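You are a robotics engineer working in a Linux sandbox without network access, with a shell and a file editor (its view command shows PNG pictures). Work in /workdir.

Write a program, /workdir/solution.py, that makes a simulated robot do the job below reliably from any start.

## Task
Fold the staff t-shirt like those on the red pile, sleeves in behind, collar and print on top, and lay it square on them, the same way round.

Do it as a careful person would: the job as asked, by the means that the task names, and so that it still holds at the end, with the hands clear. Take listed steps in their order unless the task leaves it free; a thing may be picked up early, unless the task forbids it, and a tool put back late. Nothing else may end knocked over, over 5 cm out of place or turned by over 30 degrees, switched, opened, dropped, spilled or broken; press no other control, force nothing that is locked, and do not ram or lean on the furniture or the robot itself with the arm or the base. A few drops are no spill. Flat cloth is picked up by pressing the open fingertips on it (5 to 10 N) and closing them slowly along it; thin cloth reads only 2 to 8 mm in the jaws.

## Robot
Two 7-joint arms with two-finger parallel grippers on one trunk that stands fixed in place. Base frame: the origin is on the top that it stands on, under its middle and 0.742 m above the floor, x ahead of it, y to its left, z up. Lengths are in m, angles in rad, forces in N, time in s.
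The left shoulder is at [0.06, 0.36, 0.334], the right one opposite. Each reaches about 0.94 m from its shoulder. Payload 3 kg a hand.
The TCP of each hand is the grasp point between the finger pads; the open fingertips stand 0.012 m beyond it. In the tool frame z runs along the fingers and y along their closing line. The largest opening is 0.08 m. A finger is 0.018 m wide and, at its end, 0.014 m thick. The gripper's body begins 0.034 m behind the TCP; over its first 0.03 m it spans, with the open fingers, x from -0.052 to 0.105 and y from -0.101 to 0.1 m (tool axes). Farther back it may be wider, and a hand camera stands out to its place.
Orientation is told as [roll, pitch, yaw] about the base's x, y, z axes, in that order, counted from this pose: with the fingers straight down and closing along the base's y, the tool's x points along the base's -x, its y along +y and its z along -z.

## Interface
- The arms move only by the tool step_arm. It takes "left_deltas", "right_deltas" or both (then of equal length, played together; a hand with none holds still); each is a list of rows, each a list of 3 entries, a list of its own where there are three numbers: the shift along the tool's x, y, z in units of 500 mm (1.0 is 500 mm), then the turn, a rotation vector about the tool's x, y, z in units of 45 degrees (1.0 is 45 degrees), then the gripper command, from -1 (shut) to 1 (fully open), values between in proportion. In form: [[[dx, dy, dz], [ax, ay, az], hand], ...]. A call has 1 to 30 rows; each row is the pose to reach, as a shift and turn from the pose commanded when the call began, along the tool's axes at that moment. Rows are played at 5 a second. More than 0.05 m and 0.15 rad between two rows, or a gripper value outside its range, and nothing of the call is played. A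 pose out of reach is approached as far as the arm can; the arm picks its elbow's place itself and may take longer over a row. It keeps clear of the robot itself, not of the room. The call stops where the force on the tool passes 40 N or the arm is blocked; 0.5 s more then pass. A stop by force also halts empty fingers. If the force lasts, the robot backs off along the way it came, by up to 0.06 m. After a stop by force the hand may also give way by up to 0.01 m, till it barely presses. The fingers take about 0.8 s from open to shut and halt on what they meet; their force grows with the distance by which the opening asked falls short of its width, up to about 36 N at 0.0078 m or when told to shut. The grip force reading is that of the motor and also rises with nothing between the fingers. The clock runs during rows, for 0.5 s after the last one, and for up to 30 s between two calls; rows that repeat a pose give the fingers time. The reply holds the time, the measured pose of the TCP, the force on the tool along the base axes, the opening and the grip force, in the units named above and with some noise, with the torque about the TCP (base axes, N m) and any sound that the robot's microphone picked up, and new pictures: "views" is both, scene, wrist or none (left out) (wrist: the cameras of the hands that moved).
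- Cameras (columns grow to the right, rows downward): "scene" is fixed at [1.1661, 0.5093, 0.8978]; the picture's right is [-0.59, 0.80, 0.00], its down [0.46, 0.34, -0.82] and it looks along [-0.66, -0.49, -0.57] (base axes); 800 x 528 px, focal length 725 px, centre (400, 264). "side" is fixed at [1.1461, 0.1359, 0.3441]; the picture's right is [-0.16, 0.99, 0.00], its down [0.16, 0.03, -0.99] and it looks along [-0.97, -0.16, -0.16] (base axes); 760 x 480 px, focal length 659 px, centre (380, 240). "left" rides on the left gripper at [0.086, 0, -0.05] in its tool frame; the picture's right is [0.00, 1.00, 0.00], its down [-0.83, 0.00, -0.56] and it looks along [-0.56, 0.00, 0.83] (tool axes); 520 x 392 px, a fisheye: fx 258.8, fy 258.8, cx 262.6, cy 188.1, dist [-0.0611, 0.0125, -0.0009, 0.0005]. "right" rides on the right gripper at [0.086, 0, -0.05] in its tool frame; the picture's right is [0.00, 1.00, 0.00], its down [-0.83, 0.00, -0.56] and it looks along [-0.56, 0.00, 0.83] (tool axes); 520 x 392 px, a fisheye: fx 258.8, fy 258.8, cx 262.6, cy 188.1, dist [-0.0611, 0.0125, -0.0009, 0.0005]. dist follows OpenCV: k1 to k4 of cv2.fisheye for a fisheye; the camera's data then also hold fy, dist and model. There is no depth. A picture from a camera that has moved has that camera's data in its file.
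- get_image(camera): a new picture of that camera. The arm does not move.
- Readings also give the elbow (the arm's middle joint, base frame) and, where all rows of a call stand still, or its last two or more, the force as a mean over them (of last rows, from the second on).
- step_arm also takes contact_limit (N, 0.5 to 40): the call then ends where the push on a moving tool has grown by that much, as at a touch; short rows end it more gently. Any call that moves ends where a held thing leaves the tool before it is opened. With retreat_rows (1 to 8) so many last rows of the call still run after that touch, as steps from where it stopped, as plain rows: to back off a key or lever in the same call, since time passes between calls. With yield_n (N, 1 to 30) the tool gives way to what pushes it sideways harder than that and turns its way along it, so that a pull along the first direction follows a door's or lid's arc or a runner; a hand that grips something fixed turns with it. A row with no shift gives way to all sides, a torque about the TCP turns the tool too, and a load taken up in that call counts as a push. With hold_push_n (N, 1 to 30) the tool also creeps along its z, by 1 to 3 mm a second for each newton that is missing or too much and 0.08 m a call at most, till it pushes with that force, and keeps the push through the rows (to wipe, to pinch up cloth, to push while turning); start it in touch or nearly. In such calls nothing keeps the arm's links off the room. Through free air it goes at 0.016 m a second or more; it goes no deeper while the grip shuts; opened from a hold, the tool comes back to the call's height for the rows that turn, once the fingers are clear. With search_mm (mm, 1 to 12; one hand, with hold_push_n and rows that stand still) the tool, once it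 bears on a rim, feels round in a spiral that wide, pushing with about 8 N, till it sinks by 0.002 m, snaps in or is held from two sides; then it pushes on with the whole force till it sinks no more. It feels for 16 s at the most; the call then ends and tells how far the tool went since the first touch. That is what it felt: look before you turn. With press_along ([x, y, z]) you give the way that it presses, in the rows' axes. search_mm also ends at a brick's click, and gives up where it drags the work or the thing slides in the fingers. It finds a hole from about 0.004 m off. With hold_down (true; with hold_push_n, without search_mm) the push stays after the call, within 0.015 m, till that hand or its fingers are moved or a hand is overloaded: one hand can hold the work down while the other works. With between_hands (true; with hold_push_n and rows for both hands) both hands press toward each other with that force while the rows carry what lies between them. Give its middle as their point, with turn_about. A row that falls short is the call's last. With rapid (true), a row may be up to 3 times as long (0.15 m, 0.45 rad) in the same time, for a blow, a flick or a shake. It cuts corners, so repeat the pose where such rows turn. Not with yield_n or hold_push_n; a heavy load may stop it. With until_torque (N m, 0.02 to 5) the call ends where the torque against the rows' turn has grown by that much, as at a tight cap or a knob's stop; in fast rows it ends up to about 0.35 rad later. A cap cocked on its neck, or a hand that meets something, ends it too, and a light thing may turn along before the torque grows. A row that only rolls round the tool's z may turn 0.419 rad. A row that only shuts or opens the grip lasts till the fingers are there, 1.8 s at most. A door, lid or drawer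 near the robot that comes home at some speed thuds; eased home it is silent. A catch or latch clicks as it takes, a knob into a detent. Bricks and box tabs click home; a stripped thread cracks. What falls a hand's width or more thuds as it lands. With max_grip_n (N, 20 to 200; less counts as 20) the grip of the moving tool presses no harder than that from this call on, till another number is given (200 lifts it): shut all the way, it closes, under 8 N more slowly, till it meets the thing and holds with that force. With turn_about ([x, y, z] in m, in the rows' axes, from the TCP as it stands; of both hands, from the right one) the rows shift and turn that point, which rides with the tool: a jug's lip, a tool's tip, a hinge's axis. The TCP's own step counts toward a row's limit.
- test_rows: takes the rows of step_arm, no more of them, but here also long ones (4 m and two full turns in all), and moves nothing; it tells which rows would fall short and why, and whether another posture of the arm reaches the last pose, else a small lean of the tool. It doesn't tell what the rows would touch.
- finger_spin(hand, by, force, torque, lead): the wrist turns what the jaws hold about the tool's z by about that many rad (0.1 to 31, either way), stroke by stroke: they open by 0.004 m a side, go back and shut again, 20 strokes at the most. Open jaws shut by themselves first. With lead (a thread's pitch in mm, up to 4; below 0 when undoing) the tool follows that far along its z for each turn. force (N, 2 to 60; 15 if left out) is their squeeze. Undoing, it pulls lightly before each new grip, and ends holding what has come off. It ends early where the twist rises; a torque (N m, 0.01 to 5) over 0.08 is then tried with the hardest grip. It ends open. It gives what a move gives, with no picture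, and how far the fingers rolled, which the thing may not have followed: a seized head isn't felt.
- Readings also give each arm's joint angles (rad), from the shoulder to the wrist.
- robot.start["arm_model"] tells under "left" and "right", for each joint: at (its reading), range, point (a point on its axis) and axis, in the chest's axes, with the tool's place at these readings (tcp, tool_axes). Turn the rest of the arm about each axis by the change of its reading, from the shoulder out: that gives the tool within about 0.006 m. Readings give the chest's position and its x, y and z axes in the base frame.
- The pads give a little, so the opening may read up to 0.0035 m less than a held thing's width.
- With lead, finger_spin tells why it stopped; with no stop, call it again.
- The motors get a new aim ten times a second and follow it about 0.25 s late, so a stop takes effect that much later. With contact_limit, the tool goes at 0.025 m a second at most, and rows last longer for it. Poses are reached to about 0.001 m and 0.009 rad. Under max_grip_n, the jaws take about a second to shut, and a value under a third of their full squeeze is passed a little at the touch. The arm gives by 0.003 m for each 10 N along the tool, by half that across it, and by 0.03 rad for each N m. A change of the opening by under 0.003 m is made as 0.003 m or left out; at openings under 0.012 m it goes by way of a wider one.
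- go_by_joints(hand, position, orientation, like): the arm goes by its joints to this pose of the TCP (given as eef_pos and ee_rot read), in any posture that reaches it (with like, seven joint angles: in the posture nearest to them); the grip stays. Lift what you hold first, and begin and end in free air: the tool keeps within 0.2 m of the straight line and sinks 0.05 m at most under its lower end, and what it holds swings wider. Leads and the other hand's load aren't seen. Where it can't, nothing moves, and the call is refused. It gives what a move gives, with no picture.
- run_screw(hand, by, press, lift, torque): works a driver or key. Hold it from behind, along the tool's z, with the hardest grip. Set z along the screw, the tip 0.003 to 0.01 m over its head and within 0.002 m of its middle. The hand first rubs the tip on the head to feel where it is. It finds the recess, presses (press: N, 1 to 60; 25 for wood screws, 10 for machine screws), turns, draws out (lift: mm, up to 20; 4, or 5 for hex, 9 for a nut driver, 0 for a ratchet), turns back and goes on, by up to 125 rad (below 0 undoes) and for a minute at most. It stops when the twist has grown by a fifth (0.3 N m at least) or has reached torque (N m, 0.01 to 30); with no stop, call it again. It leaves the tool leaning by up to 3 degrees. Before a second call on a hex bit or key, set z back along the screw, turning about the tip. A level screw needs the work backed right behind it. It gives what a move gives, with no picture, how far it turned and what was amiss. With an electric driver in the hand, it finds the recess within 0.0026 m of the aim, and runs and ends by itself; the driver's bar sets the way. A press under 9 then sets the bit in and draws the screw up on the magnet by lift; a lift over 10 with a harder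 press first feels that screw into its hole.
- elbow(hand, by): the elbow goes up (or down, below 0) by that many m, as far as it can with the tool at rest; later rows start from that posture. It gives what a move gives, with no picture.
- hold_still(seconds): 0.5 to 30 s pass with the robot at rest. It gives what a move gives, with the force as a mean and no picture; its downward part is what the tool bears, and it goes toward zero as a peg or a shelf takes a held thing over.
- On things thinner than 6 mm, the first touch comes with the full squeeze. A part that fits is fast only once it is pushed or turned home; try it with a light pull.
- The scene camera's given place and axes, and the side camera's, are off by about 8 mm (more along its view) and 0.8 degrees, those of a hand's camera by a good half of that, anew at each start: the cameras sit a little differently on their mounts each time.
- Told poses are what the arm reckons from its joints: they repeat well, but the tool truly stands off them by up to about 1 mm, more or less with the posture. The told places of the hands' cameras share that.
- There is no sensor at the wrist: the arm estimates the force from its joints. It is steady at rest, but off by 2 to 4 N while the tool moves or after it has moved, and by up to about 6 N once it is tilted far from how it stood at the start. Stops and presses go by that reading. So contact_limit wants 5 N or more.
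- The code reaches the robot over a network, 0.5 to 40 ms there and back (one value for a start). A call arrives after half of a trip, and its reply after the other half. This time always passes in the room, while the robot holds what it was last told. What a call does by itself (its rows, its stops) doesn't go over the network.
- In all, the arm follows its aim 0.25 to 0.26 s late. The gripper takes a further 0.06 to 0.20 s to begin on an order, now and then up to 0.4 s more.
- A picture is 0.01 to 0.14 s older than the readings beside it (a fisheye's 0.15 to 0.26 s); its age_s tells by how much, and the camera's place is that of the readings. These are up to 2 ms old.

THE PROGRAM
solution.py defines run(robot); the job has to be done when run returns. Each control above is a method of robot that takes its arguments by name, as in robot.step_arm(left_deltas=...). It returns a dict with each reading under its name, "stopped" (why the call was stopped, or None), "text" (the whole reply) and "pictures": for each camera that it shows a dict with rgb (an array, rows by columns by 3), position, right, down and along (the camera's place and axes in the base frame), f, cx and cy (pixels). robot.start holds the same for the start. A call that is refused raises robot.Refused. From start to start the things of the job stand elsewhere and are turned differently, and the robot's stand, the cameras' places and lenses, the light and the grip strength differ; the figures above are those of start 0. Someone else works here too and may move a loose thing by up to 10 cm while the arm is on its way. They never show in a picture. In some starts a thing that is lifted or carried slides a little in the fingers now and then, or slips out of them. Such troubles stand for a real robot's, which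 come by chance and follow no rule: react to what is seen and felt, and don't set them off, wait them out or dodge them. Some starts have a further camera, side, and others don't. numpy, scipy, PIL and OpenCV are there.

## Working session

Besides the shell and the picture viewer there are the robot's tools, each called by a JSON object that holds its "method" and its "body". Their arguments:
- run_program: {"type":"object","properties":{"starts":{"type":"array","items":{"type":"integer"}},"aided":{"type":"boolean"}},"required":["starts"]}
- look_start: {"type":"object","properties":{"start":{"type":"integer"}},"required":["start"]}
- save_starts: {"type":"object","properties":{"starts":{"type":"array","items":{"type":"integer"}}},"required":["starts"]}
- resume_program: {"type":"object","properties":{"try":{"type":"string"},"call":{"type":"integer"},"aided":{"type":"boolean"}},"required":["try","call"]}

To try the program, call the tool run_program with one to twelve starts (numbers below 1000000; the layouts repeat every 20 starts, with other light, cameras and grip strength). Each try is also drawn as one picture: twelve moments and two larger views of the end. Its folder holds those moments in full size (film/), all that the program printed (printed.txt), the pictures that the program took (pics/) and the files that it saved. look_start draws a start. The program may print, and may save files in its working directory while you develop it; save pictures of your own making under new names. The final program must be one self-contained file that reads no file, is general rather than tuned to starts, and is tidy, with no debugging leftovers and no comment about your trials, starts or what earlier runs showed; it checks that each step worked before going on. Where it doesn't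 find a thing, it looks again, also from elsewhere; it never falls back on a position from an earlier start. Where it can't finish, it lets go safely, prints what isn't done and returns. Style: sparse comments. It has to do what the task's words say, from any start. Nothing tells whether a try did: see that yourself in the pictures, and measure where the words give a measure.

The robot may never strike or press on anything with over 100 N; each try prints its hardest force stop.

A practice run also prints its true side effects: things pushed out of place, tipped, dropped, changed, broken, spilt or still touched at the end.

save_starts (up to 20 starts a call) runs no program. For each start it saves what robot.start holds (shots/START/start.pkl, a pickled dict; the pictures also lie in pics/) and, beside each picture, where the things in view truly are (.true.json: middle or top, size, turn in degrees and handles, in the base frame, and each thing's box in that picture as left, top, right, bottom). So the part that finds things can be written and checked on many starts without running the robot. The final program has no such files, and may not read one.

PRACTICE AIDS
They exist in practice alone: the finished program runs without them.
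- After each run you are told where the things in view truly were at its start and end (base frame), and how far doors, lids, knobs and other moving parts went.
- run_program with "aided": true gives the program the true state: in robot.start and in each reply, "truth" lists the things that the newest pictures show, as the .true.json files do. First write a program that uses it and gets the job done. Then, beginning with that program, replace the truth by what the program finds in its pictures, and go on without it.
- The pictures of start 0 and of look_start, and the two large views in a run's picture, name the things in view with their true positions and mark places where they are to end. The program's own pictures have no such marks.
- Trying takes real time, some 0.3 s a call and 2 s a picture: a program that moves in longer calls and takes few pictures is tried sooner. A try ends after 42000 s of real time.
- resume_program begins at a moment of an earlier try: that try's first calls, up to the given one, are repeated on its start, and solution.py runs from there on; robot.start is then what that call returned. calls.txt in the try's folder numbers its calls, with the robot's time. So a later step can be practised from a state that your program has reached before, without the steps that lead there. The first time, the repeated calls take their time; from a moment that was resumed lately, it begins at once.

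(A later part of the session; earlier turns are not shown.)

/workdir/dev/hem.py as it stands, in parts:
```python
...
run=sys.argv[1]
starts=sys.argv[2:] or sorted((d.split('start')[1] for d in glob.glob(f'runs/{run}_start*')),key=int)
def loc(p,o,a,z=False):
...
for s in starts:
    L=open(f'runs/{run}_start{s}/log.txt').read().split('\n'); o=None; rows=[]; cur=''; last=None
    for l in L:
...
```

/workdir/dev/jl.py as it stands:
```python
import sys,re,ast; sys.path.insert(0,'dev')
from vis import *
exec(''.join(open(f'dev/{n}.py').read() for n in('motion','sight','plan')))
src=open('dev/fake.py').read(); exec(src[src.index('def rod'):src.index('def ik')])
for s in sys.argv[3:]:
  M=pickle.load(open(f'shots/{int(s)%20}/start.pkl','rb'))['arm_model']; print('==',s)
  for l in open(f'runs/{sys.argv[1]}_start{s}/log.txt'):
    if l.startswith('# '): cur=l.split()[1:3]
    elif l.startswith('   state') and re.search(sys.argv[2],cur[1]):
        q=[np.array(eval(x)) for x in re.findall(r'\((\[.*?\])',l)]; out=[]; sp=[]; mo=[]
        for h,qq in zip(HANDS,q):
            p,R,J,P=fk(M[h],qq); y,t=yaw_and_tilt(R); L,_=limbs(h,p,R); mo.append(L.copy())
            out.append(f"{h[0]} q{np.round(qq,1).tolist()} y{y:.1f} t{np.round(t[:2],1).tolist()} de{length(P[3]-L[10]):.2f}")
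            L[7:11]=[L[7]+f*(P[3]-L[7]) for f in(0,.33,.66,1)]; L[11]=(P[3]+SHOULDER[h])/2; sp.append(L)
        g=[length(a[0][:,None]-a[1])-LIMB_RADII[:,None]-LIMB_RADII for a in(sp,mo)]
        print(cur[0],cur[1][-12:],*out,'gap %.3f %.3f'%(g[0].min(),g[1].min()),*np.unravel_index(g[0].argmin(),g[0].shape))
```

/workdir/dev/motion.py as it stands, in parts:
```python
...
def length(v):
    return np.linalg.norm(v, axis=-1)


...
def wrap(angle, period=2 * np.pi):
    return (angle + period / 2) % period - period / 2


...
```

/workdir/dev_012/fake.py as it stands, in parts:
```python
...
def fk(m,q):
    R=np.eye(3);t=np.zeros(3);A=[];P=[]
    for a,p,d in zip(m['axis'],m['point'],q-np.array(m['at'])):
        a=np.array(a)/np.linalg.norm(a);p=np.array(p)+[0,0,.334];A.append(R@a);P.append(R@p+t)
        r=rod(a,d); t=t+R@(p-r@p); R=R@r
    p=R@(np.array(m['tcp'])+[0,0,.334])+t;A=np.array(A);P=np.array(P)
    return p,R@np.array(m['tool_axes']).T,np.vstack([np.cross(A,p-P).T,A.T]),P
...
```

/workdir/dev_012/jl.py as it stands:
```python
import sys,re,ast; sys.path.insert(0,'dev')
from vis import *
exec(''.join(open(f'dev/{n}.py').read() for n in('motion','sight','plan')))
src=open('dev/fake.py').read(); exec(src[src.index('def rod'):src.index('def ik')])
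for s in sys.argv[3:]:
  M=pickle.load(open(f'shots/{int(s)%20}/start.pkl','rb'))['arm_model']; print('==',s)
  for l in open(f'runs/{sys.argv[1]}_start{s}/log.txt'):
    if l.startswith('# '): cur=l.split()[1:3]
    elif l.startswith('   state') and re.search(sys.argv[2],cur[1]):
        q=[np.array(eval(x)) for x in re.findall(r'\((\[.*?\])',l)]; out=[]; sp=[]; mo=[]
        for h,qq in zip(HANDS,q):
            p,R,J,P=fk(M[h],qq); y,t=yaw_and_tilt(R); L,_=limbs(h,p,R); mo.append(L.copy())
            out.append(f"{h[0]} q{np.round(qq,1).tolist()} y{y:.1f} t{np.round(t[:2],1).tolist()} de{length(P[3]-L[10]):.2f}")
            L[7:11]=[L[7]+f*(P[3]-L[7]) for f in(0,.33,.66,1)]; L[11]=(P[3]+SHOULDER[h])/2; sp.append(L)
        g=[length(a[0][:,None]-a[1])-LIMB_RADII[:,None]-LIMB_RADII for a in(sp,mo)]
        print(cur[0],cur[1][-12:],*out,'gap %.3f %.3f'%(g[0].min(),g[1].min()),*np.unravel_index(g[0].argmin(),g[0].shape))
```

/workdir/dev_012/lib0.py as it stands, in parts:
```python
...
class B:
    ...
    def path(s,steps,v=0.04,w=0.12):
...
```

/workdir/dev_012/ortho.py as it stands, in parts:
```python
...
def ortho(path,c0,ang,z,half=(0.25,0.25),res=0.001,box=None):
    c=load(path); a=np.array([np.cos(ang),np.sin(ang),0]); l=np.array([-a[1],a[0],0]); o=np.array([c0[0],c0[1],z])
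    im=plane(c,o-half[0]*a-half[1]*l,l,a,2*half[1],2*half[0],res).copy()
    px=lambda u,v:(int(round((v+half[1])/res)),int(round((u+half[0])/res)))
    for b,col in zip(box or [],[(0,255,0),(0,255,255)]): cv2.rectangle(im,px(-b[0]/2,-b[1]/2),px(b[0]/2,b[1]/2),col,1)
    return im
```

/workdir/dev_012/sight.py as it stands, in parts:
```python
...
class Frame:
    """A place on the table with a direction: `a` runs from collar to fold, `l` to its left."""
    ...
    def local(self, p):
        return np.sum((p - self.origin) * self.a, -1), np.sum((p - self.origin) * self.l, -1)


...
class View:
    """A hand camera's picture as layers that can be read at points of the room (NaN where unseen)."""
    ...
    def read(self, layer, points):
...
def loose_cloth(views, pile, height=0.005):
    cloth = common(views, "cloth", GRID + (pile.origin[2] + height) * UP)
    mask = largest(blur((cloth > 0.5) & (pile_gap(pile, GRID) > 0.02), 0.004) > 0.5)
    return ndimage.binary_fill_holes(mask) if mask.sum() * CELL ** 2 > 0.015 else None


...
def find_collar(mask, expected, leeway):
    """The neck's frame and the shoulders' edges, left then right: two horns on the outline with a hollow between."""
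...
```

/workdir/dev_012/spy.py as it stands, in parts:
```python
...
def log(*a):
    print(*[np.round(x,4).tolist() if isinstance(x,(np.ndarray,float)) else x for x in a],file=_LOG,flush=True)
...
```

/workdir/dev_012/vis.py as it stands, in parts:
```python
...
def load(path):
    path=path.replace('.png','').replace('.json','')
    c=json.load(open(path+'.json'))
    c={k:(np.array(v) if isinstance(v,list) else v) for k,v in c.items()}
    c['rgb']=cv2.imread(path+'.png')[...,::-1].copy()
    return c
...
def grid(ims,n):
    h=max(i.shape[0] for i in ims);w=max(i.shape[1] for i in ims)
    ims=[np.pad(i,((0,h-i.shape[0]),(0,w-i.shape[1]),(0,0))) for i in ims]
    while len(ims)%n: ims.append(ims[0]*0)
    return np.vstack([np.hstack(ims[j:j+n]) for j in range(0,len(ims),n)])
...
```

```bash
cd /workdir && cat dev/fake.py dev/patch.py dev/t_plan.py
```

```text
# kinematic dry run with a rough IK: catches exceptions, over-long rows, joint limits
import sys,pickle,json,os,glob,numpy as np,cv2
sys.path.insert(0,'/workdir/dev'); import vis
from scipy.spatial.transform import Rotation as Rot
from scipy.optimize import least_squares
R0=np.diag([-1.,1,-1])
def rod(a,t):
    K=np.array([[0,-a[2],a[1]],[a[2],0,-a[0]],[-a[1],a[0],0]]); return np.eye(3)+np.sin(t)*K+(1-np.cos(t))*K@K
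def fk(m,q):
    R=np.eye(3);t=np.zeros(3);A=[];P=[]
    for a,p,d in zip(m['axis'],m['point'],q-np.array(m['at'])):
        a=np.array(a)/np.linalg.norm(a);p=np.array(p)+[0,0,.334];A.append(R@a);P.append(R@p+t)
        r=rod(a,d); t=t+R@(p-r@p); R=R@r
    p=R@(np.array(m['tcp'])+[0,0,.334])+t;A=np.array(A);P=np.array(P)
    return p,R@np.array(m['tool_axes']).T,np.vstack([np.cross(A,p-P).T,A.T]),P
def ik(m,q,p,R):
    lo,hi=np.array(m['range']).T;lo[3]=.55;mid=(lo+hi)/2
    for i in range(25):
        a,b,J,_=fk(m,q);e=np.r_[p-a,Rot.from_matrix(R@b.T).as_rotvec()]
        u=(q-mid)/(hi-mid); W=np.diag(np.maximum(1-u**4,.01)); Ji=W@J.T@np.linalg.inv(J@W@J.T+2e-4*np.eye(6))
        dq=Ji@e+(np.eye(7)-Ji@J)@(-.05*u**5-.02*u*[0,0,1,0,0,0,0])*(i<8); q=np.clip(q+dq/max(1,abs(dq).max()/.2),lo,hi)
        if i>8 and np.linalg.norm(e)<1e-3: break
    return q,np.linalg.norm(e[:3]),np.linalg.norm(e[3:])
class Fake:
    class Refused(Exception): pass
    def __init__(s,n):
        s.start=pickle.load(open(f'/workdir/shots/{n}/start.pkl','rb')); s.start['truth']=json.load(open(f'/workdir/shots/{n}/pics/000_scene.true.json'))['things']
        s.st=dict(s.start); s.st.pop('truth'); s.st['pictures']={}; s.n=0; s.q={h:np.array(s.start[h+'_joint angles']) for h in('left','right')}; s.z=s.start['truth'][1]['foot_top_z'][0]-.02
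        s.src=[vis.load(glob.glob(f'/workdir/runs/00[89]_start{n}')[0]+'/c001_'+h) for h in('left','right')]
    def pose(s,h): return np.array(s.st[h+'_eef_pos']),Rot.from_euler('xyz',s.st[h+'_ee_rot']).as_matrix()@R0
    def pic(s,h):
        c=dict(s.start['pictures'][h]);p,R=s.pose(h);c['position']=p+R@solution.CAMERA_AT;c['right'],c['down'],c['along']=(R@solution.CAMERA_AXES).T
        v,u=np.indices((392,520));x,y=(u-c['cx'])/c['f'],(v-c['cy'])/c['fy'];td=np.hypot(x,y)+1e-9;t=td.copy()
        for i in range(6): t=td/np.polyval([*c['dist'][::-1],1],t*t)
        d=np.stack([np.sin(t)*x/td,np.sin(t)*y/td,np.cos(t)],-1)@np.array([c['right'],c['down'],c['along']])
        P=c['position']+d*((c['position'][2]-.01)/np.maximum(-d[...,2],1e-3))[...,None];src=s.src[1];uv=vis.project(src,P).astype('f')
        c['rgb']=cv2.remap(src['rgb'],uv[...,0],uv[...,1],1);return c
    def step_arm(s,rapid=False,**k):
        s.n+=1; s.st['pictures']={}; s.st['stopped']=None
        for h in('left','right'):
            rows=k.get(h+'_deltas')
            if not rows: continue
            assert len(rows)<=30; json.dumps(rows)
            p,R=s.pose(h)
            d=np.array([[0,0,0]]+[r[0] for r in rows])*.5; w=Rot.from_rotvec(np.array([[0,0,0]]+[r[1] for r in rows])*np.pi/4)
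            m=3 if rapid else 1
            assert np.linalg.norm(np.diff(d,axis=0),axis=1).max()<=.05*m and (w[:-1].inv()*w[1:]).magnitude().max()<=.15*m
            assert all(abs(r[2])<=1 for r in rows); bad=[]
            for i in range(1,len(d)):
                s.q[h],e,f=ik(s.start['arm_model'][h],s.q[h],p+R@d[i],R@w[i].as_matrix())
                if e>.005 or f>.03: bad.append((i,round(e,3),round(f,2),np.round(p+R@d[i],2).tolist(),np.round(s.q[h],1).tolist()))
            if bad: print('  IK',s.n,[f.name for f in __import__('traceback').extract_stack()][3:-4],h,len(bad),*map(str,max(bad,key=lambda b:b[1]+.1*b[2])))
            e=p+R@d[-1]
            if k.get('contact_limit') or k.get('hold_push_n'): e[2]=s.z+.016; s.st['stopped']='touch' if k.get('contact_limit') else None
            s.st[h+'_eef_pos']=list(e); s.st[h+'_ee_rot']=list(Rot.from_matrix(R@w[-1].as_matrix()@R0).as_euler('xyz')); n=len(rows)
            s.st[h+'_gripper_width']=max(.005,(rows[-1][2]+1)*.04); s.st[h+'_joint angles']=np.round(s.q[h],2).tolist()
            if k.get('views') in('both','wrist'): s.st['pictures'][h]=s.pic(h)
        s.st['time_s']+=n*.2+.5
        return dict(s.st)
    def get_image(s,camera): s.n+=1; return dict(s.st,pictures={camera:s.pic(camera) if camera in s.q else s.start['pictures'][camera]})
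    def hold_still(s,seconds): s.n+=1; return dict(s.st)
os.makedirs('/tmp/fk',exist_ok=True); os.chdir('/tmp/fk'); sys.path.insert(0,'/workdir')
import solution,time
if os.path.exists('/workdir/dev/patch.py'): exec(open('/workdir/dev/patch.py').read())
for n in sys.argv[1:]:
    t=time.time(); f=Fake(n); solution.run(f); print(n,round(f.st['time_s']),f.n,round(time.time()-t,1))
S=solution
S.lowest_corner=lambda v,a:np.array([.39,.02,.27])
S.find_collar=lambda m,e,l:(e,[e(-.016+np.arange(70)*.0025*.45,s*(.08+np.arange(70)*.0025*.89))*S.LEVEL for s in(1,-1)])
_o=S.Job.take_crease
def take_crease(s,site):
    ro=S.run_out; S.run_out=lambda *a:np.array([.2]); fp=S.find_print; S.find_print=lambda *a:site(.24)
    try: return _o(s,site)
    finally: S.run_out=ro; S.find_print=fp
S.Job.take_crease=take_crease
Fake.elbow=lambda s,**k:dict(s.st)
Fake.go_by_joints=lambda s,**k:dict(s.st)
import sys,glob,time; sys.path.insert(0,'dev')
from vis import *
exec(''.join(open(f'dev/{n}.py').read() for n in('motion','sight','plan')))
o=pickle.load(open('dev/layouts.pkl','rb')); ims=[]
for s in range(20):
    pile,br=Frame(*o[s][:2]),Frame(*o[s][2:4]); t0=time.time()
    hs={f:halving_site(pile,br,f) for f in(1,-1)}; f=1 if wrap(br.angle)>.4 else -1
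    sp,c=spreading_site(pile,br,'left' if f>0 else 'right'); c2=spreading_site(pile,br,'left' if f<0 else 'right')[1]; run=sp; sp=Frame(run(.013,.005),run.angle-.29)
    print(s,*[(f,np.round(h.origin[:2],2).tolist(),round(np.degrees(h.angle)),round(float(c),2)) for f,(h,c) in hs.items()],'spread',np.round(run.origin[:2],2),round(np.degrees(run.angle)),round(c,2),round(c2,2),round(time.time()-t0,1))
    im=np.full((275,400,3),255,np.uint8); px=lambda p:(int((0.9-p[1])/.004),int((1.0-p[0])/.004))
    cv2.line(im,px(br(0,-.3)),px(br(0,1.3)),(0,0,0))
    cv2.fillPoly(im,[np.array([px(pile(a*.172,b*.135)) for a,b in((1,1),(1,-1),(-1,-1),(-1,1))])],(255,150,150))
    for p,r in(((0,0),.05),((.06,.36),.08),((.06,-.36),.08)): cv2.circle(im,px(p),int(r/.004),(120,120,120),-1)
    h=hs[f][0]
    cv2.polylines(im,[np.array([px(h(a,b)) for a,b in((0,0),(-.02,.08),(.03,.23),(.14,.35),(.25,.23),(.33,.23),(.33,-.23),(.25,-.23),(.14,-.35),(.03,-.23),(-.02,-.08))])],True,(0,0,255))
    cv2.line(im,px(h(.035,.138)),px(h(.305,.138)),(0,0,255),2)
    cv2.polylines(im,[np.array([px(sp(a,b)) for a,b in((.14,.35),(.03,.23),(-.02,.08),(0,0),(.35,0),(0,0),(-.02,-.08),(.03,-.23),(.14,-.35))])],False,(0,160,0))
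    cv2.polylines(im,[np.array([px(run(*p)) for p in((-.11,-.42),(-.11,.2),(.17,.25),(.35,-.33))])],False,(0,200,200))
    cv2.putText(im,str(s),(5,20),0,0.7,(0,0,0),2); ims.append(im)
cv2.imwrite('v/a.jpg',grid(ims,5)[...,::-1],[1,90])
```

```bash
cd /workdir && for s in 1 0; do grep '^pinch\|^neck\|^spread' runs/014_start$s/log.txt | cut -c1-200;  python3 dev/jl.py 014 'hang|spread|pinch|look' $s | tail -14 | cut -c1-220; done; grep -v 'truth\|state' runs/011_start*/log.txt | grep 'other arm' | head -12 | cut -c1-260; cat dev/e7.py
```

```text
pinch {'right': ([0.28, 0.18, -0.005], -0.5, 0.18, 0.0, 0.0)}
spread [0.39, 0.33, -0.0057] 170.0 0.717 [0.1816, 0.7504, 0.0993]
neck [0.3526, 0.328, -0.0057] -207.5095 [0.0215, 0.01]
pinch {'left': ([0.423, 0.501, -0.006], 5.96, 0.0, 0.0, 0.0), 'right': ([0.217, 0.203, -0.006], -0.91, 0.7, 0.0, 0.0)}
7 by_tip/pinch l q[-0.2, -0.4, -0.6, 2.3, -0.2, 1.1, -0.9] y-0.3 t[0.0, 0.0] de0.07 r q[0.9, 0.7, 0.3, 2.0, -0.4, 0.5, 1.8] y-0.3 t[0.0, -0.0] de0.06 gap 0.269 0.244 11 6
8 by_tip/pinch l q[-0.2, -0.4, -0.6, 2.3, -0.2, 1.2, -0.9] y-0.3 t[-0.0, 0.0] de0.07 r q[0.9, 0.7, 0.3, 2.0, -0.4, 0.5, 1.8] y-0.3 t[-0.0, 0.0] de0.06 gap 0.269 0.244 11 6
9 _by_tip/hang l q[-0.2, -0.4, -0.6, 2.3, -0.2, 1.1, -0.9] y-0.3 t[0.0, 0.0] de0.07 r q[0.3, -0.2, 0.4, 1.2, 0.3, 0.7, -2.8] y-2.7 t[1.2, -1.0] de0.03 gap 0.509 0.448 10 7
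15 spread l q[1.5, -0.6, -1.5, 1.1, -0.6, 1.7, -2.1] y-1.7 t[0.1, -0.3] de0.11 r q[-0.1, 0.4, 1.1, 1.8, -0.4, 1.1, -0.2] y1.4 t[0.0, 0.0] de0.10 gap 0.329 0.288 11 2
16 spread l q[0.4, -1.0, -1.0, 2.3, -0.8, 1.6, -2.1] y-1.7 t[0.0, 0.0] de0.30 r q[0.4, 0.6, 0.8, 2.3, -1.0, 0.5, 0.6] y1.4 t[-0.0, -0.0] de0.15 gap 0.298 0.212 11 6
17 spread l q[0.2, -1.2, -1.7, 2.6, -1.5, 1.2, -2.1] y-1.7 t[-0.0, 0.0] de0.37 r q[0.4, 0.6, 0.8, 2.3, -1.0, 0.5, 0.6] y1.4 t[0.0, -0.0] de0.15 gap 0.298 0.251 11 6
18 spread l q[0.2, -1.2, -1.7, 2.6, -1.5, 1.2, -2.1] y-1.7 t[0.0, 0.0] de0.37 r q[0.4, 0.6, 0.8, 2.3, -1.0, 0.5, 0.6] y1.4 t[0.0, -0.0] de0.15 gap 0.298 0.251 11 6
19 k/photograph l q[0.4, -0.4, -0.4, 2.3, -0.1, 1.7, 0.1] y0.1 t[-0.0, 0.5] de0.05 r q[0.4, 0.6, 0.8, 2.3, -1.0, 0.5, 0.6] y1.4 t[0.0, -0.0] de0.15 gap 0.241 0.225 11 6
20 ulders/pinch l q[0.1, 0.4, -0.3, 2.7, 0.7, 0.2, -1.2] y-0.3 t[0.0, 0.0] de0.06 r q[0.4, 0.6, 0.8, 2.3, -1.0, 0.5, 0.6] y1.4 t[0.0, 0.0] de0.15 gap 0.182 0.210 11 6
21 ulders/pinch l q[0.0, 0.4, -0.2, 2.6, 0.8, 0.1, -1.3] y-0.3 t[-0.0, 0.0] de0.06 r q[0.4, 0.6, 0.8, 2.3, -0.9, 0.5, 0.6] y1.4 t[0.0, -0.0] de0.15 gap 0.181 0.209 11 6
22 ulders/pinch l q[0.0, 0.4, -0.2, 2.6, 0.8, 0.1, -1.3] y-0.3 t[-0.0, 0.0] de0.06 r q[0.4, 0.6, 0.8, 2.3, -1.0, 0.5, 0.6] y1.4 t[0.0, -0.0] de0.15 gap 0.182 0.210 11 6
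23 ulders/pinch l q[0.0, 0.4, -0.2, 2.6, 0.8, 0.1, -1.3] y-0.3 t[0.0, 0.0] de0.06 r q[0.8, 0.7, 0.5, 2.0, -0.6, 0.5, 1.9] y-0.2 t[0.0, -0.0] de0.09 gap 0.131 0.137 11 6
24 ulders/pinch l q[0.0, 0.4, -0.2, 2.6, 0.8, 0.1, -1.3] y-0.3 t[0.0, 0.0] de0.06 r q[0.9, 0.7, 0.4, 2.0, -0.5, 0.5, 1.9] y-0.2 t[0.0, 0.0] de0.08 gap 0.138 0.141 11 6
25 ulders/pinch l q[0.0, 0.4, -0.2, 2.6, 0.8, 0.1, -1.3] y-0.3 t[0.0, 0.0] de0.06 r q[0.9, 0.7, 0.4, 2.0, -0.5, 0.5, 1.9] y-0.2 t[-0.0, -0.0] de0.08 gap 0.137 0.140 11 6
pinch {'right': ([0.497, 0.16, -0.005], 2.91, 0.0, 0.0, 0.0)}
spread [0.39, 0.38, -0.0034] 180.0 0.7288 [0.1097, 0.7694, 0.1016]
neck [0.3977, 0.3783, -0.0034] -200.6923 [-0.0189, -0.0091]
pinch {'left': ([0.408, 0.564, -0.003], 6.32, 0.0, 0.0, 0.0), 'right': ([0.278, 0.23, -0.003], -0.74, 0.47, 0.0, 0.0)}
6 by_tip/pinch l q[-0.3, -0.4, -0.5, 2.3, -0.2, 1.1, -1.0] y-0.3 t[0.0, -0.0] de0.06 r q[0.3, 1.0, 0.6, 1.6, -0.8, 0.8, -1.6] y-3.4 t[0.0, -0.0] de0.12 gap 0.405 0.356 11 7
7 by_tip/pinch l q[-0.3, -0.4, -0.5, 2.3, -0.2, 1.1, -1.0] y-0.3 t[-0.0, -0.0] de0.06 r q[0.3, 1.0, 0.6, 1.6, -0.8, 0.8, -1.6] y-3.4 t[-0.0, -0.0] de0.12 gap 0.410 0.357 11 7
8 by_tip/pinch l q[-0.3, -0.4, -0.5, 2.3, -0.2, 1.1, -1.0] y-0.3 t[0.0, -0.0] de0.06 r q[0.3, 1.0, 0.6, 1.6, -0.8, 0.8, -1.6] y-3.4 t[-0.0, 0.0] de0.12 gap 0.409 0.356 11 7
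9 _by_tip/hang l q[-0.3, -0.4, -0.5, 2.3, -0.2, 1.1, -1.0] y-0.3 t[0.0, -0.0] de0.06 r q[-0.1, -0.3, 0.6, 1.1, 0.5, 0.7, -2.9] y-2.7 t[1.2, -1.0] de0.05 gap 0.496 0.448 10 8
15 spread l q[1.3, -0.5, -1.6, 1.1, -0.6, 1.6, -2.1] y-1.6 t[0.2, -0.2] de0.09 r q[-1.4, -0.8, 2.0, 1.5, 0.7, 1.4, -1.1] y-4.7 t[0.0, 0.0] de0.14 gap 0.326 0.286 11 2
16 raise_elbows l q[1.3, -0.5, -1.6, 1.1, -0.6, 1.6, -2.1] y-1.6 t[0.2, -0.2] de0.09 r q[-1.8, -0.5, 2.7, 1.5, 0.2, 1.2, -0.8] y-4.7 t[0.0, -0.0] de0.05 gap 0.328 0.287 11 2
17 spread l q[0.2, -0.9, -1.0, 2.2, -0.8, 1.5, -2.1] y-1.6 t[-0.0, -0.0] de0.27 r q[-1.2, -0.6, 2.6, 2.3, 0.7, 0.5, -0.8] y-4.7 t[0.0, 0.0] de0.11 gap 0.295 0.215 11 6
18 spread l q[0.1, -1.1, -1.7, 2.6, -1.4, 1.1, -2.1] y-1.6 t[-0.0, -0.0] de0.33 r q[-1.2, -0.6, 2.6, 2.3, 0.7, 0.5, -0.8] y-4.7 t[0.0, 0.0] de0.11 gap 0.302 0.255 11 6
19 spread l q[0.1, -1.1, -1.7, 2.6, -1.4, 1.1, -2.1] y-1.6 t[-0.0, -0.0] de0.33 r q[-1.2, -0.6, 2.6, 2.3, 0.7, 0.5, -0.8] y-4.7 t[0.0, 0.0] de0.11 gap 0.302 0.255 11 6
20 k/photograph l q[0.1, -0.4, -0.2, 2.3, -0.1, 1.7, 0.1] y0.2 t[-0.1, 0.5] de0.03 r q[-1.2, -0.6, 2.6, 2.3, 0.7, 0.5, -0.8] y-4.7 t[0.0, 0.0] de0.11 gap 0.238 0.228 11 6
21 ulders/pinch l q[-0.2, 0.4, -0.2, 2.6, 0.5, 0.2, -0.9] y0.0 t[-0.0, 0.0] de0.05 r q[-1.2, -0.6, 2.6, 2.3, 0.7, 0.5, -0.8] y-4.7 t[0.0, 0.0] de0.11 gap 0.194 0.214 11 6
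22 ulders/pinch l q[-0.2, 0.4, -0.2, 2.6, 0.6, 0.1, -0.9] y0.0 t[-0.0, 0.0] de0.05 r q[-1.2, -0.6, 2.6, 2.3, 0.7, 0.5, -0.8] y-4.7 t[0.0, 0.0] de0.11 gap 0.193 0.213 11 6
23 ulders/pinch l q[-0.2, 0.4, -0.2, 2.6, 0.6, 0.1, -0.9] y0.0 t[-0.0, 0.0] de0.05 r q[-1.2, -0.6, 2.6, 2.3, 0.7, 0.5, -0.8] y-4.7 t[0.0, 0.0] de0.11 gap 0.193 0.213 11 6
24 ulders/pinch l q[-0.2, 0.4, -0.2, 2.6, 0.6, 0.1, -0.9] y0.0 t[-0.0, 0.0] de0.05 r q[-1.3, -0.5, 2.5, 2.0, 0.4, 0.7, 0.6] y0.3 t[-0.0, 0.0] de0.08 gap 0.105 0.127 11 6


def run(robot):
    import pickle,time
    rng=np.random.default_rng(int(abs(robot.start['left_eef_pos'][0])*1e4))
    arms=Arms(robot); out=[]; raw=robot._r
    for h in HANDS:
        p=np.array([0.45,0.3*SIDE[h],0.3]); b=bearing(h,p)
        arms.reading=robot.go_by_joints(hand=h,position=p.tolist(),orientation=[0,0,0],like=[-SIDE[h]*b,-0.4,0,2.5,0,1.1,-SIDE[h]*b])
        arms.aim[h]=(p,down(0),0.08)
    arms.robot=raw; t0=time.time()
    while time.time()-t0<200 and len(out)<450:
        h=HANDS[rng.integers(2)]; kind=rng.integers(4); s=SIDE[h]
        def pose(h,p):
            yaw=bearing(h,p)+SIDE[h]*rng.uniform(-2.2,1.9)
            return p,down(yaw)@spin(np.array([0,rng.uniform(-.5,.5)*rng.integers(2),0]))
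        z=[0.016,0.016,0.3][rng.integers(3)]*UP
        if kind<2: p=toward(s*rng.uniform(-0.9,0.9))*rng.uniform(.13,.32)+z
        elif kind==2: p=SHOULDER[HANDS[rng.integers(2)]]*LEVEL; p=p+toward(-np.sign(p[1])*rng.uniform(0,1.2))*rng.uniform(.14,.32)+z
        else: p=np.array([rng.uniform(.25,.55),rng.uniform(-.35,.2),0])+z
        step={h:pose(h,p),OTHER[h]:(np.array([0.45,-0.5*s,0.38]),down(0)) if kind<3 else pose(OTHER[h],p+toward(-s*rng.uniform(0,3.14))*rng.uniform(.2,.32))}
        try: text=[l for l in arms.test(step)['text'].split('\n') if 'reach' in l or 'short' in l]
        except raw.Refused as e: text=['REFUSED '+str(e)]
        out.append((kind,h,step,text))
    pickle.dump(out,open('probe.pkl','wb'))
```

```bash
cd /workdir && python3 - <<'EOF'
import pickle,glob,re,collections
c=collections.Counter()
for f in glob.glob('runs/011_start*/probe.pkl'):
    for kind,h,step,text in pickle.load(open(f,'rb')):
        for t in text:
            for m in re.findall(r'row \d+: ([^;)]*)',t): c[kind,re.sub(r'[\d.]+','N',m)]+=1
for k in sorted(c): print(k,c[k])
EOF
cat runs/0*/log.txt | grep -o 'row [0-9]*: the [^;)]*' | sed 's/row [0-9]*: //' | sort | uniq -c
python3 - <<'EOF'
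import sys,re; sys.path.insert(0,'/workdir/dev')
import os; os.chdir('/workdir')
from vis import *
exec(''.join(open(f'dev/{n}.py').read() for n in('motion','sight','plan')))
src=open('dev/fake.py').read(); exec(src[src.index('def rod'):src.index('def ik')])
np.set_printoptions(precision=3,suppress=True,linewidth=200)
for s,c in((0,24),(11,24),(13,23),(1,23)):
    M=pickle.load(open(f'shots/{s}/start.pkl','rb'))['arm_model']
    L=open(f'runs/014_start{s}/log.txt').read(); l=L[L.index(f'# {c} '):]; l=l[l.index('   state'):].split('\n')[0]
    q=[np.array(eval(x)) for x in re.findall(r'\((\[.*?\])',l)]
    print(s,q[1]); print(fk(M['right'],q[1])[3][2:].round(3).tolist())
print(M['right']['range'])
EOF
```

```text
(np.int64(0), 'joint N at its end (N is at the shoulder') 19
(np.int64(0), 'joint N, N at its end (N is at the shoulder') 14
(np.int64(0), 'the arm would meet the other arm') 2
(np.int64(0), "the arm would meet the robot's body") 24
(np.int64(1), 'joint N at its end (N is at the shoulder') 20
(np.int64(1), 'joint N, N at its end (N is at the shoulder') 15
(np.int64(1), "the arm would meet the robot's body") 27
(np.int64(2), 'joint N at its end (N is at the shoulder') 35
(np.int64(2), 'joint N, N at its end (N is at the shoulder') 11
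(np.int64(2), 'the arm is stretched') 1
(np.int64(2), 'the arm would meet the other arm') 9
(np.int64(2), "the arm would meet the robot's body") 74
(np.int64(3), 'joint N at its end (N is at the shoulder') 4
(np.int64(3), 'joint N, N at its end (N is at the shoulder') 12
(np.int64(3), 'the arm is stretched') 15
(np.int64(3), 'the arm would meet the other arm') 37
(np.int64(3), "the arm would meet the robot's body") 32
      1 the arm can't take that pose from this posture
     50 the arm is stretched
     86 the arm would meet the other arm
     21 the arm would meet the robot's body
0 [-1.29  -0.478  2.496  2.049  0.424  0.749  0.613]
[[0.02, -0.22, 0.615], [0.051, -0.15, 0.584], [0.209, 0.125, 0.353], [0.209, 0.125, 0.353], [0.26, 0.196, 0.246]]
11 [-1.264 -0.513  2.468  2.028  0.459  0.752  0.745]
[[0.013, -0.212, 0.609], [0.045, -0.143, 0.578], [0.208, 0.131, 0.348], [0.208, 0.131, 0.348], [0.261, 0.202, 0.242]]
13 [-1.265 -0.475  2.494  2.079  0.428  0.724  0.836]
[[0.016, -0.222, 0.615], [0.046, -0.151, 0.585], [0.198, 0.121, 0.346], [0.198, 0.121, 0.346], [0.249, 0.192, 0.239]]
1 [ 0.812  0.712  0.457  2.026 -0.602  0.532  1.906]
[[0.202, -0.21, 0.573], [0.214, -0.144, 0.525], [0.228, 0.114, 0.23], [0.228, 0.114, 0.23], [0.216, 0.202, 0.123]]
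[[-2.86234, 2.86234], [-1.72788, 1.72788], [-2.86234, 2.86234], [0.10472, 3.03687], [-2.86234, 2.86234], [-0.57596, 3.12414], [-3.64774, 2.07694]]
```

```bash
cd /workdir && cat dev/t_collar.py dev/ortho.py dev/vis.py
```

```text
import sys; sys.path.insert(0,'dev')
from ortho import *
from tr import read
log=print
exec(''.join(open(f'dev/{n}.py').read() for n in('motion','sight','plan')))
o=pickle.load(open('dev/layouts.pkl','rb'));ims=[]
for s,n,a in((19,19,160),(9,19,175),(7,19,10),(17,19,10),(5,19,0),(12,19,0),(14,19,0),(19,30,172)):
    d=f'runs/010_start{s}/'; N=np.array(read(d)[n]['t']['neck']); pile=Frame(*o[s][:2])
    for h in HANDS:
        v=[View(load(d+f'c{n:03d}_{h}'))]; m=loose_cloth(v,pile); F=Frame(N,np.radians(a))
        neck,edges=find_collar(m,Frame(N+[.03,.03,0],F.angle),0.08)
        im=ortho(d+f'c{n:03d}_{h}',N,F.angle,N[2],half=(.2,.3),res=.00125)[60:]; px=lambda p:(int(240+F.local(p)[1]*800),int(100+F.local(p)[0]*800))
        if neck:
            cv2.line(im,px(neck()),px(neck(.1)),(0,255,0))
            for e in edges: cv2.polylines(im,[np.array([px(p) for p in e])],False,(0,255,255)); cv2.circle(im,px(e[50]),3,(0,0,255),-1)
        ims.append(im)
cv2.imwrite('v/a.jpg',grid(ims,4)[...,::-1],[1,94])
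import sys; sys.path.insert(0,'/workdir/dev')
from vis import *
def ortho(path,c0,ang,z,half=(0.25,0.25),res=0.001,box=None):
    c=load(path); a=np.array([np.cos(ang),np.sin(ang),0]); l=np.array([-a[1],a[0],0]); o=np.array([c0[0],c0[1],z])
    im=plane(c,o-half[0]*a-half[1]*l,l,a,2*half[1],2*half[0],res).copy()
    px=lambda u,v:(int(round((v+half[1])/res)),int(round((u+half[0])/res)))
    for b,col in zip(box or [],[(0,255,0),(0,255,255)]): cv2.rectangle(im,px(-b[0]/2,-b[1]/2),px(b[0]/2,b[1]/2),col,1)
    return im
import numpy as np, cv2, json, pickle
def load(path):
    path=path.replace('.png','').replace('.json','')
    c=json.load(open(path+'.json'))
    c={k:(np.array(v) if isinstance(v,list) else v) for k,v in c.items()}
    c['rgb']=cv2.imread(path+'.png')[...,::-1].copy()
    return c
def project(c,P):
    d=np.asarray(P,float)-c['position']
    x,y,z=d@c['right'],d@c['down'],d@c['along']
    if c.get('model')=='fisheye':
        r=np.hypot(x,y)+1e-12; t=np.arctan2(r,z); k=c['dist']; t2=t*t
        td=t*(1+t2*(k[0]+t2*(k[1]+t2*(k[2]+t2*k[3]))))
        return np.stack([c['f']*td*x/r+c['cx'],c['fy']*td*y/r+c['cy']],-1)
    z=np.where(z>1e-3,z,1e-6)
    return np.stack([c['f']*x/z+c['cx'],c.get('fy',c['f'])*y/z+c['cy']],-1)
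def top(c,x0=-0.3,x1=0.9,y0=-0.7,y1=1.1,res=0.004,z=0):
    # rows: x decreasing (robot at the bottom), cols: y decreasing
    X,Y=np.meshgrid(np.arange(x1,x0,-res),np.arange(y1,y0,-res),indexing='ij')
    uv=project(c,np.stack([X,Y,X*0+z],-1)).astype(np.float32)
    return cv2.remap(c['rgb'],uv[...,0],uv[...,1],cv2.INTER_CUBIC),uv,X,Y
def grid(ims,n):
    h=max(i.shape[0] for i in ims);w=max(i.shape[1] for i in ims)
    ims=[np.pad(i,((0,h-i.shape[0]),(0,w-i.shape[1]),(0,0))) for i in ims]
    while len(ims)%n: ims.append(ims[0]*0)
    return np.vstack([np.hstack(ims[j:j+n]) for j in range(0,len(ims),n)])
def plane(c,o,a,b,wa,wb,res=0.0015):
    A,Bb=np.meshgrid(np.arange(0,wa,res),np.arange(0,wb,res))
    uv=project(c,np.array(o)+A[...,None]*np.array(a)+Bb[...,None]*np.array(b)).astype(np.float32)
    return cv2.remap(c['rgb'],uv[...,0],uv[...,1],cv2.INTER_CUBIC)
def dots(im,res,step=0.1):
    im=im.copy()
    for i in np.arange(0,im.shape[0],step/res):
        for j in np.arange(0,im.shape[1],step/res): cv2.circle(im,(int(j),int(i)),1,(0,255,0),-1)
    return im
```

```bash
cd /workdir && cat > dev/t_collar.py <<'EOF'
# t_collar.py run [starts]: rectified post-spread view with what find_collar makes of it
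import sys,re,glob; sys.path.insert(0,'dev')
from ortho import *; from pick import *
log=lambda *a:print(*a,end=' ')
exec(''.join(open(f'dev/{n}.py').read() for n in('motion','sight','plan')))
o=pickle.load(open('dev/layouts.pkl','rb'));ims=[]; run=sys.argv[1]
for s in sys.argv[2:] or sorted((d.split('start')[1] for d in glob.glob(f'runs/{run}_start*')),key=int):
    d=f'runs/{run}_start{s}/'; L=open(d+'log.txt').read(); pile=Frame(*o[int(s)%20][:2])
    for m in re.finditer(r'\nspread (\[.*?\]) (\S+)',L):
        R=Frame(eval(m[1]),np.radians(float(m[2]))); F=Frame(R(0.013,0.005),R.angle-.29)
        n=re.search(r'# (\d+) look/photo.*\[\'',L[m.end():])
        if not n: continue
        c=[f for f in glob.glob(d+f'c{int(n[1]):03d}_*.png') if 'scene' not in f]; f=min(c,key=lambda f:length(load(f)['position'][:2]-F.origin[:2]))
        print('\n',s,end=' '); mask=loose_cloth([View(load(f))],pile); neck,edges=find_collar(mask,F,0.08)
        im=ortho(f,F(.08),F.angle,F.origin[2]+.005,half=(.22,.36),res=.0015); px=lambda p:(int(240+F.local(p)[1]/.0015),int((.14+F.local(p)[0])/.0015))
        t=at(f); cv2.circle(im,px(np.array(t['neck'])),3,(255,255,0),-1); print('true',np.round(F.local(np.array(t['neck'])),3),end=' ')
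        if neck:
            cv2.line(im,px(neck()),px(neck(.1)),(0,255,0)); print('err',np.round(neck.local(np.array(t['neck'])),3),round(np.degrees(wrap(neck.angle-F.angle))),end='')
            for e in edges:
                for i in (0,50,66): cv2.circle(im,px(e[i]),2,(0,255,255),-1)
        cv2.putText(im,s,(5,20),0,.7,(0,255,0),2); ims.append(im)
cv2.imwrite('v/a.jpg',grid(ims,4)[...,::-1],[1,94])
EOF
python3 dev/t_collar.py 014
```

```text
 0 collar 0.5968065904077777 true [-0.014 -0.006] err [0.002 0.   ] -4
 1 collar 1.749376224390487 true [0.032 0.005] err [ 0.007 -0.002] -1
 2 collar 1.6124742207536291 true [-0.046 -0.002] err [-0.003 -0.006] 0
 3 collar 1.3478036687617312 true [0.001 0.016] err [0.018 0.004] -3
 4 collar 2.293962339037234 true [-0.032  0.012] err [ 0.011 -0.005] 4
 7 collar 1.8007047644808978 true [-0.047 -0.019] err [ 0.007 -0.004] 2
 10 collar 2.612220697850438 true [0.003 0.001] err [ 0.022 -0.004] -5
 11 collar 0.5654092316911997 true [-0.013 -0.007] err [-0.002 -0.005] -4
 13 collar 0.7910104380583578 true [-0.031  0.003] err [ 0.004 -0.   ] -6
 17 collar 1.3458180841311558 true [-0.048  0.005] err [ 0.005 -0.001] -5
 18 collar 1.1971751463334495 true [-0.066  0.022] err [-0.001  0.002] -13
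```

View /workdir/v/a.jpg

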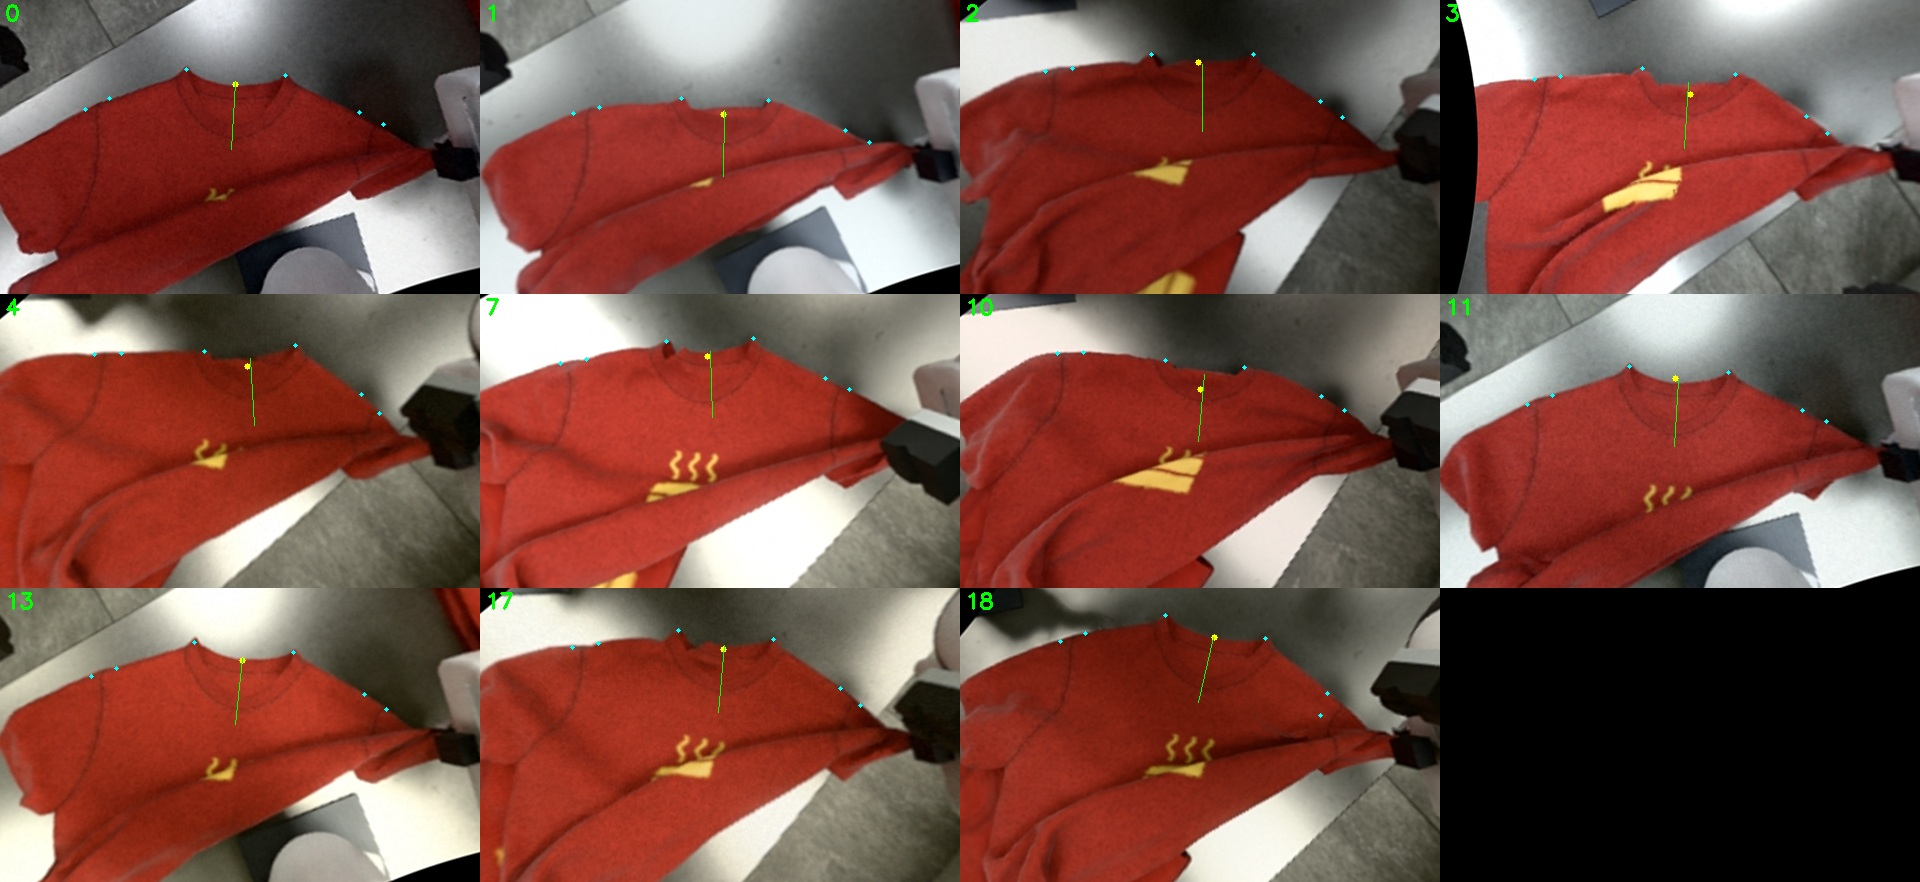

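```bash
cd /workdir && python3 - <<'EOF'
import re,ast,glob
def cm(p): return '('+','.join(str(int(round(x*100))) for x in p)+')'
for d in sorted(glob.glob('runs/010_start*')):
    cur=''
    for l in open(d+'/log.txt'):
        if l.startswith('# '): cur=l
        elif l.startswith('   truth') and cur:
            t=ast.literal_eval(l[9:]); n=int(cur.split()[1])
            if 23<=n<=30 and d.endswith(('t19','t9')):
                print(d[-2:],n,*[h+cm(eval(p)) for h,p in re.findall(r'([lr])(\[.*?\]) w',cur)],*[k+cm(c) for k,c in zip(('H0','H1','S2','S3'),t['own_corners'])],'N'+cm(t['neck']))
    print(d,t['top_z'])
EOF
grep -n "def halve\|def half" -A24 dev/e6.py | head -50; ls runs/010_start19/*.png | tr '\n' ' ' | sed 's/runs.010_start19.//g'
```

```text
runs/010_start0 0.132
runs/010_start12 0.108
runs/010_start13 0.135
runs/010_start14 0.103
runs/010_start17 0.109
runs/010_start18 0.124
19 23 l(53,48,1) r(26,22,2) H0(22,50,4) H1(37,66,0) S2(17,18,0) S3(51,60,0) N(45,31,0)
19 24 l(52,45,69) r(46,9,69) H0(46,52,8) H1(42,9,7) S2(50,7,53) S3(53,44,52) N(55,28,63)
19 25 l(68,42,68) r(62,6,68) H0(64,48,6) H1(60,5,6) S2(66,6,52) S3(70,41,51) N(72,25,63)
19 26 H0(64,48,6) H1(60,5,6) S2(66,6,52) S3(70,41,51) N(72,25,63)
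19 27 l(30,49,31) r(23,13,31) H0(62,51,0) H1(56,5,0) S2(24,8,16) S3(30,47,14) N(32,31,25)
19 28 l(60,44,2) r(54,8,4) H0(66,50,0) H1(59,4,0) S2(41,1,0) S3(45,48,1) N(61,26,1)
19 29 l(60,44,2) r(54,8,4) H0(66,50,0) H1(59,4,0) S2(41,1,0) S3(45,48,1) N(61,26,1)
19 30 l(54,45,40) r(48,9,40) H0(66,50,0) H1(59,4,0) S2(41,1,0) S3(45,48,1) N(61,26,1)
runs/010_start19 0.083
runs/010_start3 0.119
runs/010_start5 0.094
runs/010_start7 0.104
runs/010_start8 0.125
runs/010_start9 0.046
160:    def halve(self, facing):
161-        site, _ = halving_site(self.pile, self.brink, facing)
162-        half = length((self.arms.place("left") - self.arms.place("right")) * LEVEL) / 2 - 0.004
163-        yaw = wrap(site.angle, np.pi)
164-        level = 0.022 + 0.36 * (VAR['k'] - 0.14)
165-        drop = 0.66 - level + 0.012
166-        log('halve',site.origin,np.degrees(site.angle),half,drop)
167-
168-        def hold(along, up, tilt=0.0):
169-            return {h: (site(along, facing * SIDE[h] * half, up), yaw, -tilt * site.l) for h in HANDS}
170-
171-        back = facing * toward(self.yaw["left"])
172-        rise = {h: (self.arms.place(h) + 0.25 * UP + 0.12 * back, self.yaw[h]) for h in HANDS}
173-        self.go(*self.route(rise, hold(0.12, drop + 0.06)), **FAST)
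174-        self.go(*self.route(hold(-0.04, drop + 0.05)), {"rows": 5}, views='both')
175-        self.arms.robot.get_image(camera='side') if 'side' in self.arms.robot.start['pictures'] else 0
176-        self.go(*self.route(hold(-0.03, drop + 0.01), hold(0.14, drop - 0.10), hold(0.35, drop - 0.32)), step=0.03, views='scene')
177-        self.go(*self.route(hold(0.17, 0.12), hold(level, 0.03, 0.3)), step=0.03, views='scene') if False else None
178-        end = hold(level, 0.025, 0.3)
179-        for h in HANDS:
180-            end[h][0][2] += PILE_HEIGHT * (pile_gap(self.pile, end[h][0]) < 0.04) + 0.015 * (pile_gap(self.pile, end[h][0]) < 0.12)
181-        self.go(*self.route(hold(0.19, 0.14), end), step=0.03, views='scene')
182-        self.go({h: (None, None, 0.04) for h in HANDS})
183-        return site
184-
c001_left.png c001_right.png c001_scene.png c002_left.png c002_right.png c002_scene.png c003_left.png c003_right.png c003_scene.png c006_right.png c006_scene.png c008_left.png c008_scene.png c009_left.png c009_scene.png c010_left.png c010_scene.png c011_left.png c011_scene.png c013_left.png c013_right.png c013_scene.png c014_side.png c019_left.png c019_right.png c019_scene.png c023_left.png c023_right.png c023_scene.png c025_left.png c025_right.png c025_scene.png c026_side.png c027_scene.png c028_scene.png c030_left.png c030_right.png c030_scene.png c034_left.png c034_right.png c034_scene.png c035_scene.png c037_left.png c037_right.png c037_scene.png c038_side.png c039_scene.png c040_left.png c040_right.png c040_scene.png c043_left.png c043_right.png c043_scene.png film.png 
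```

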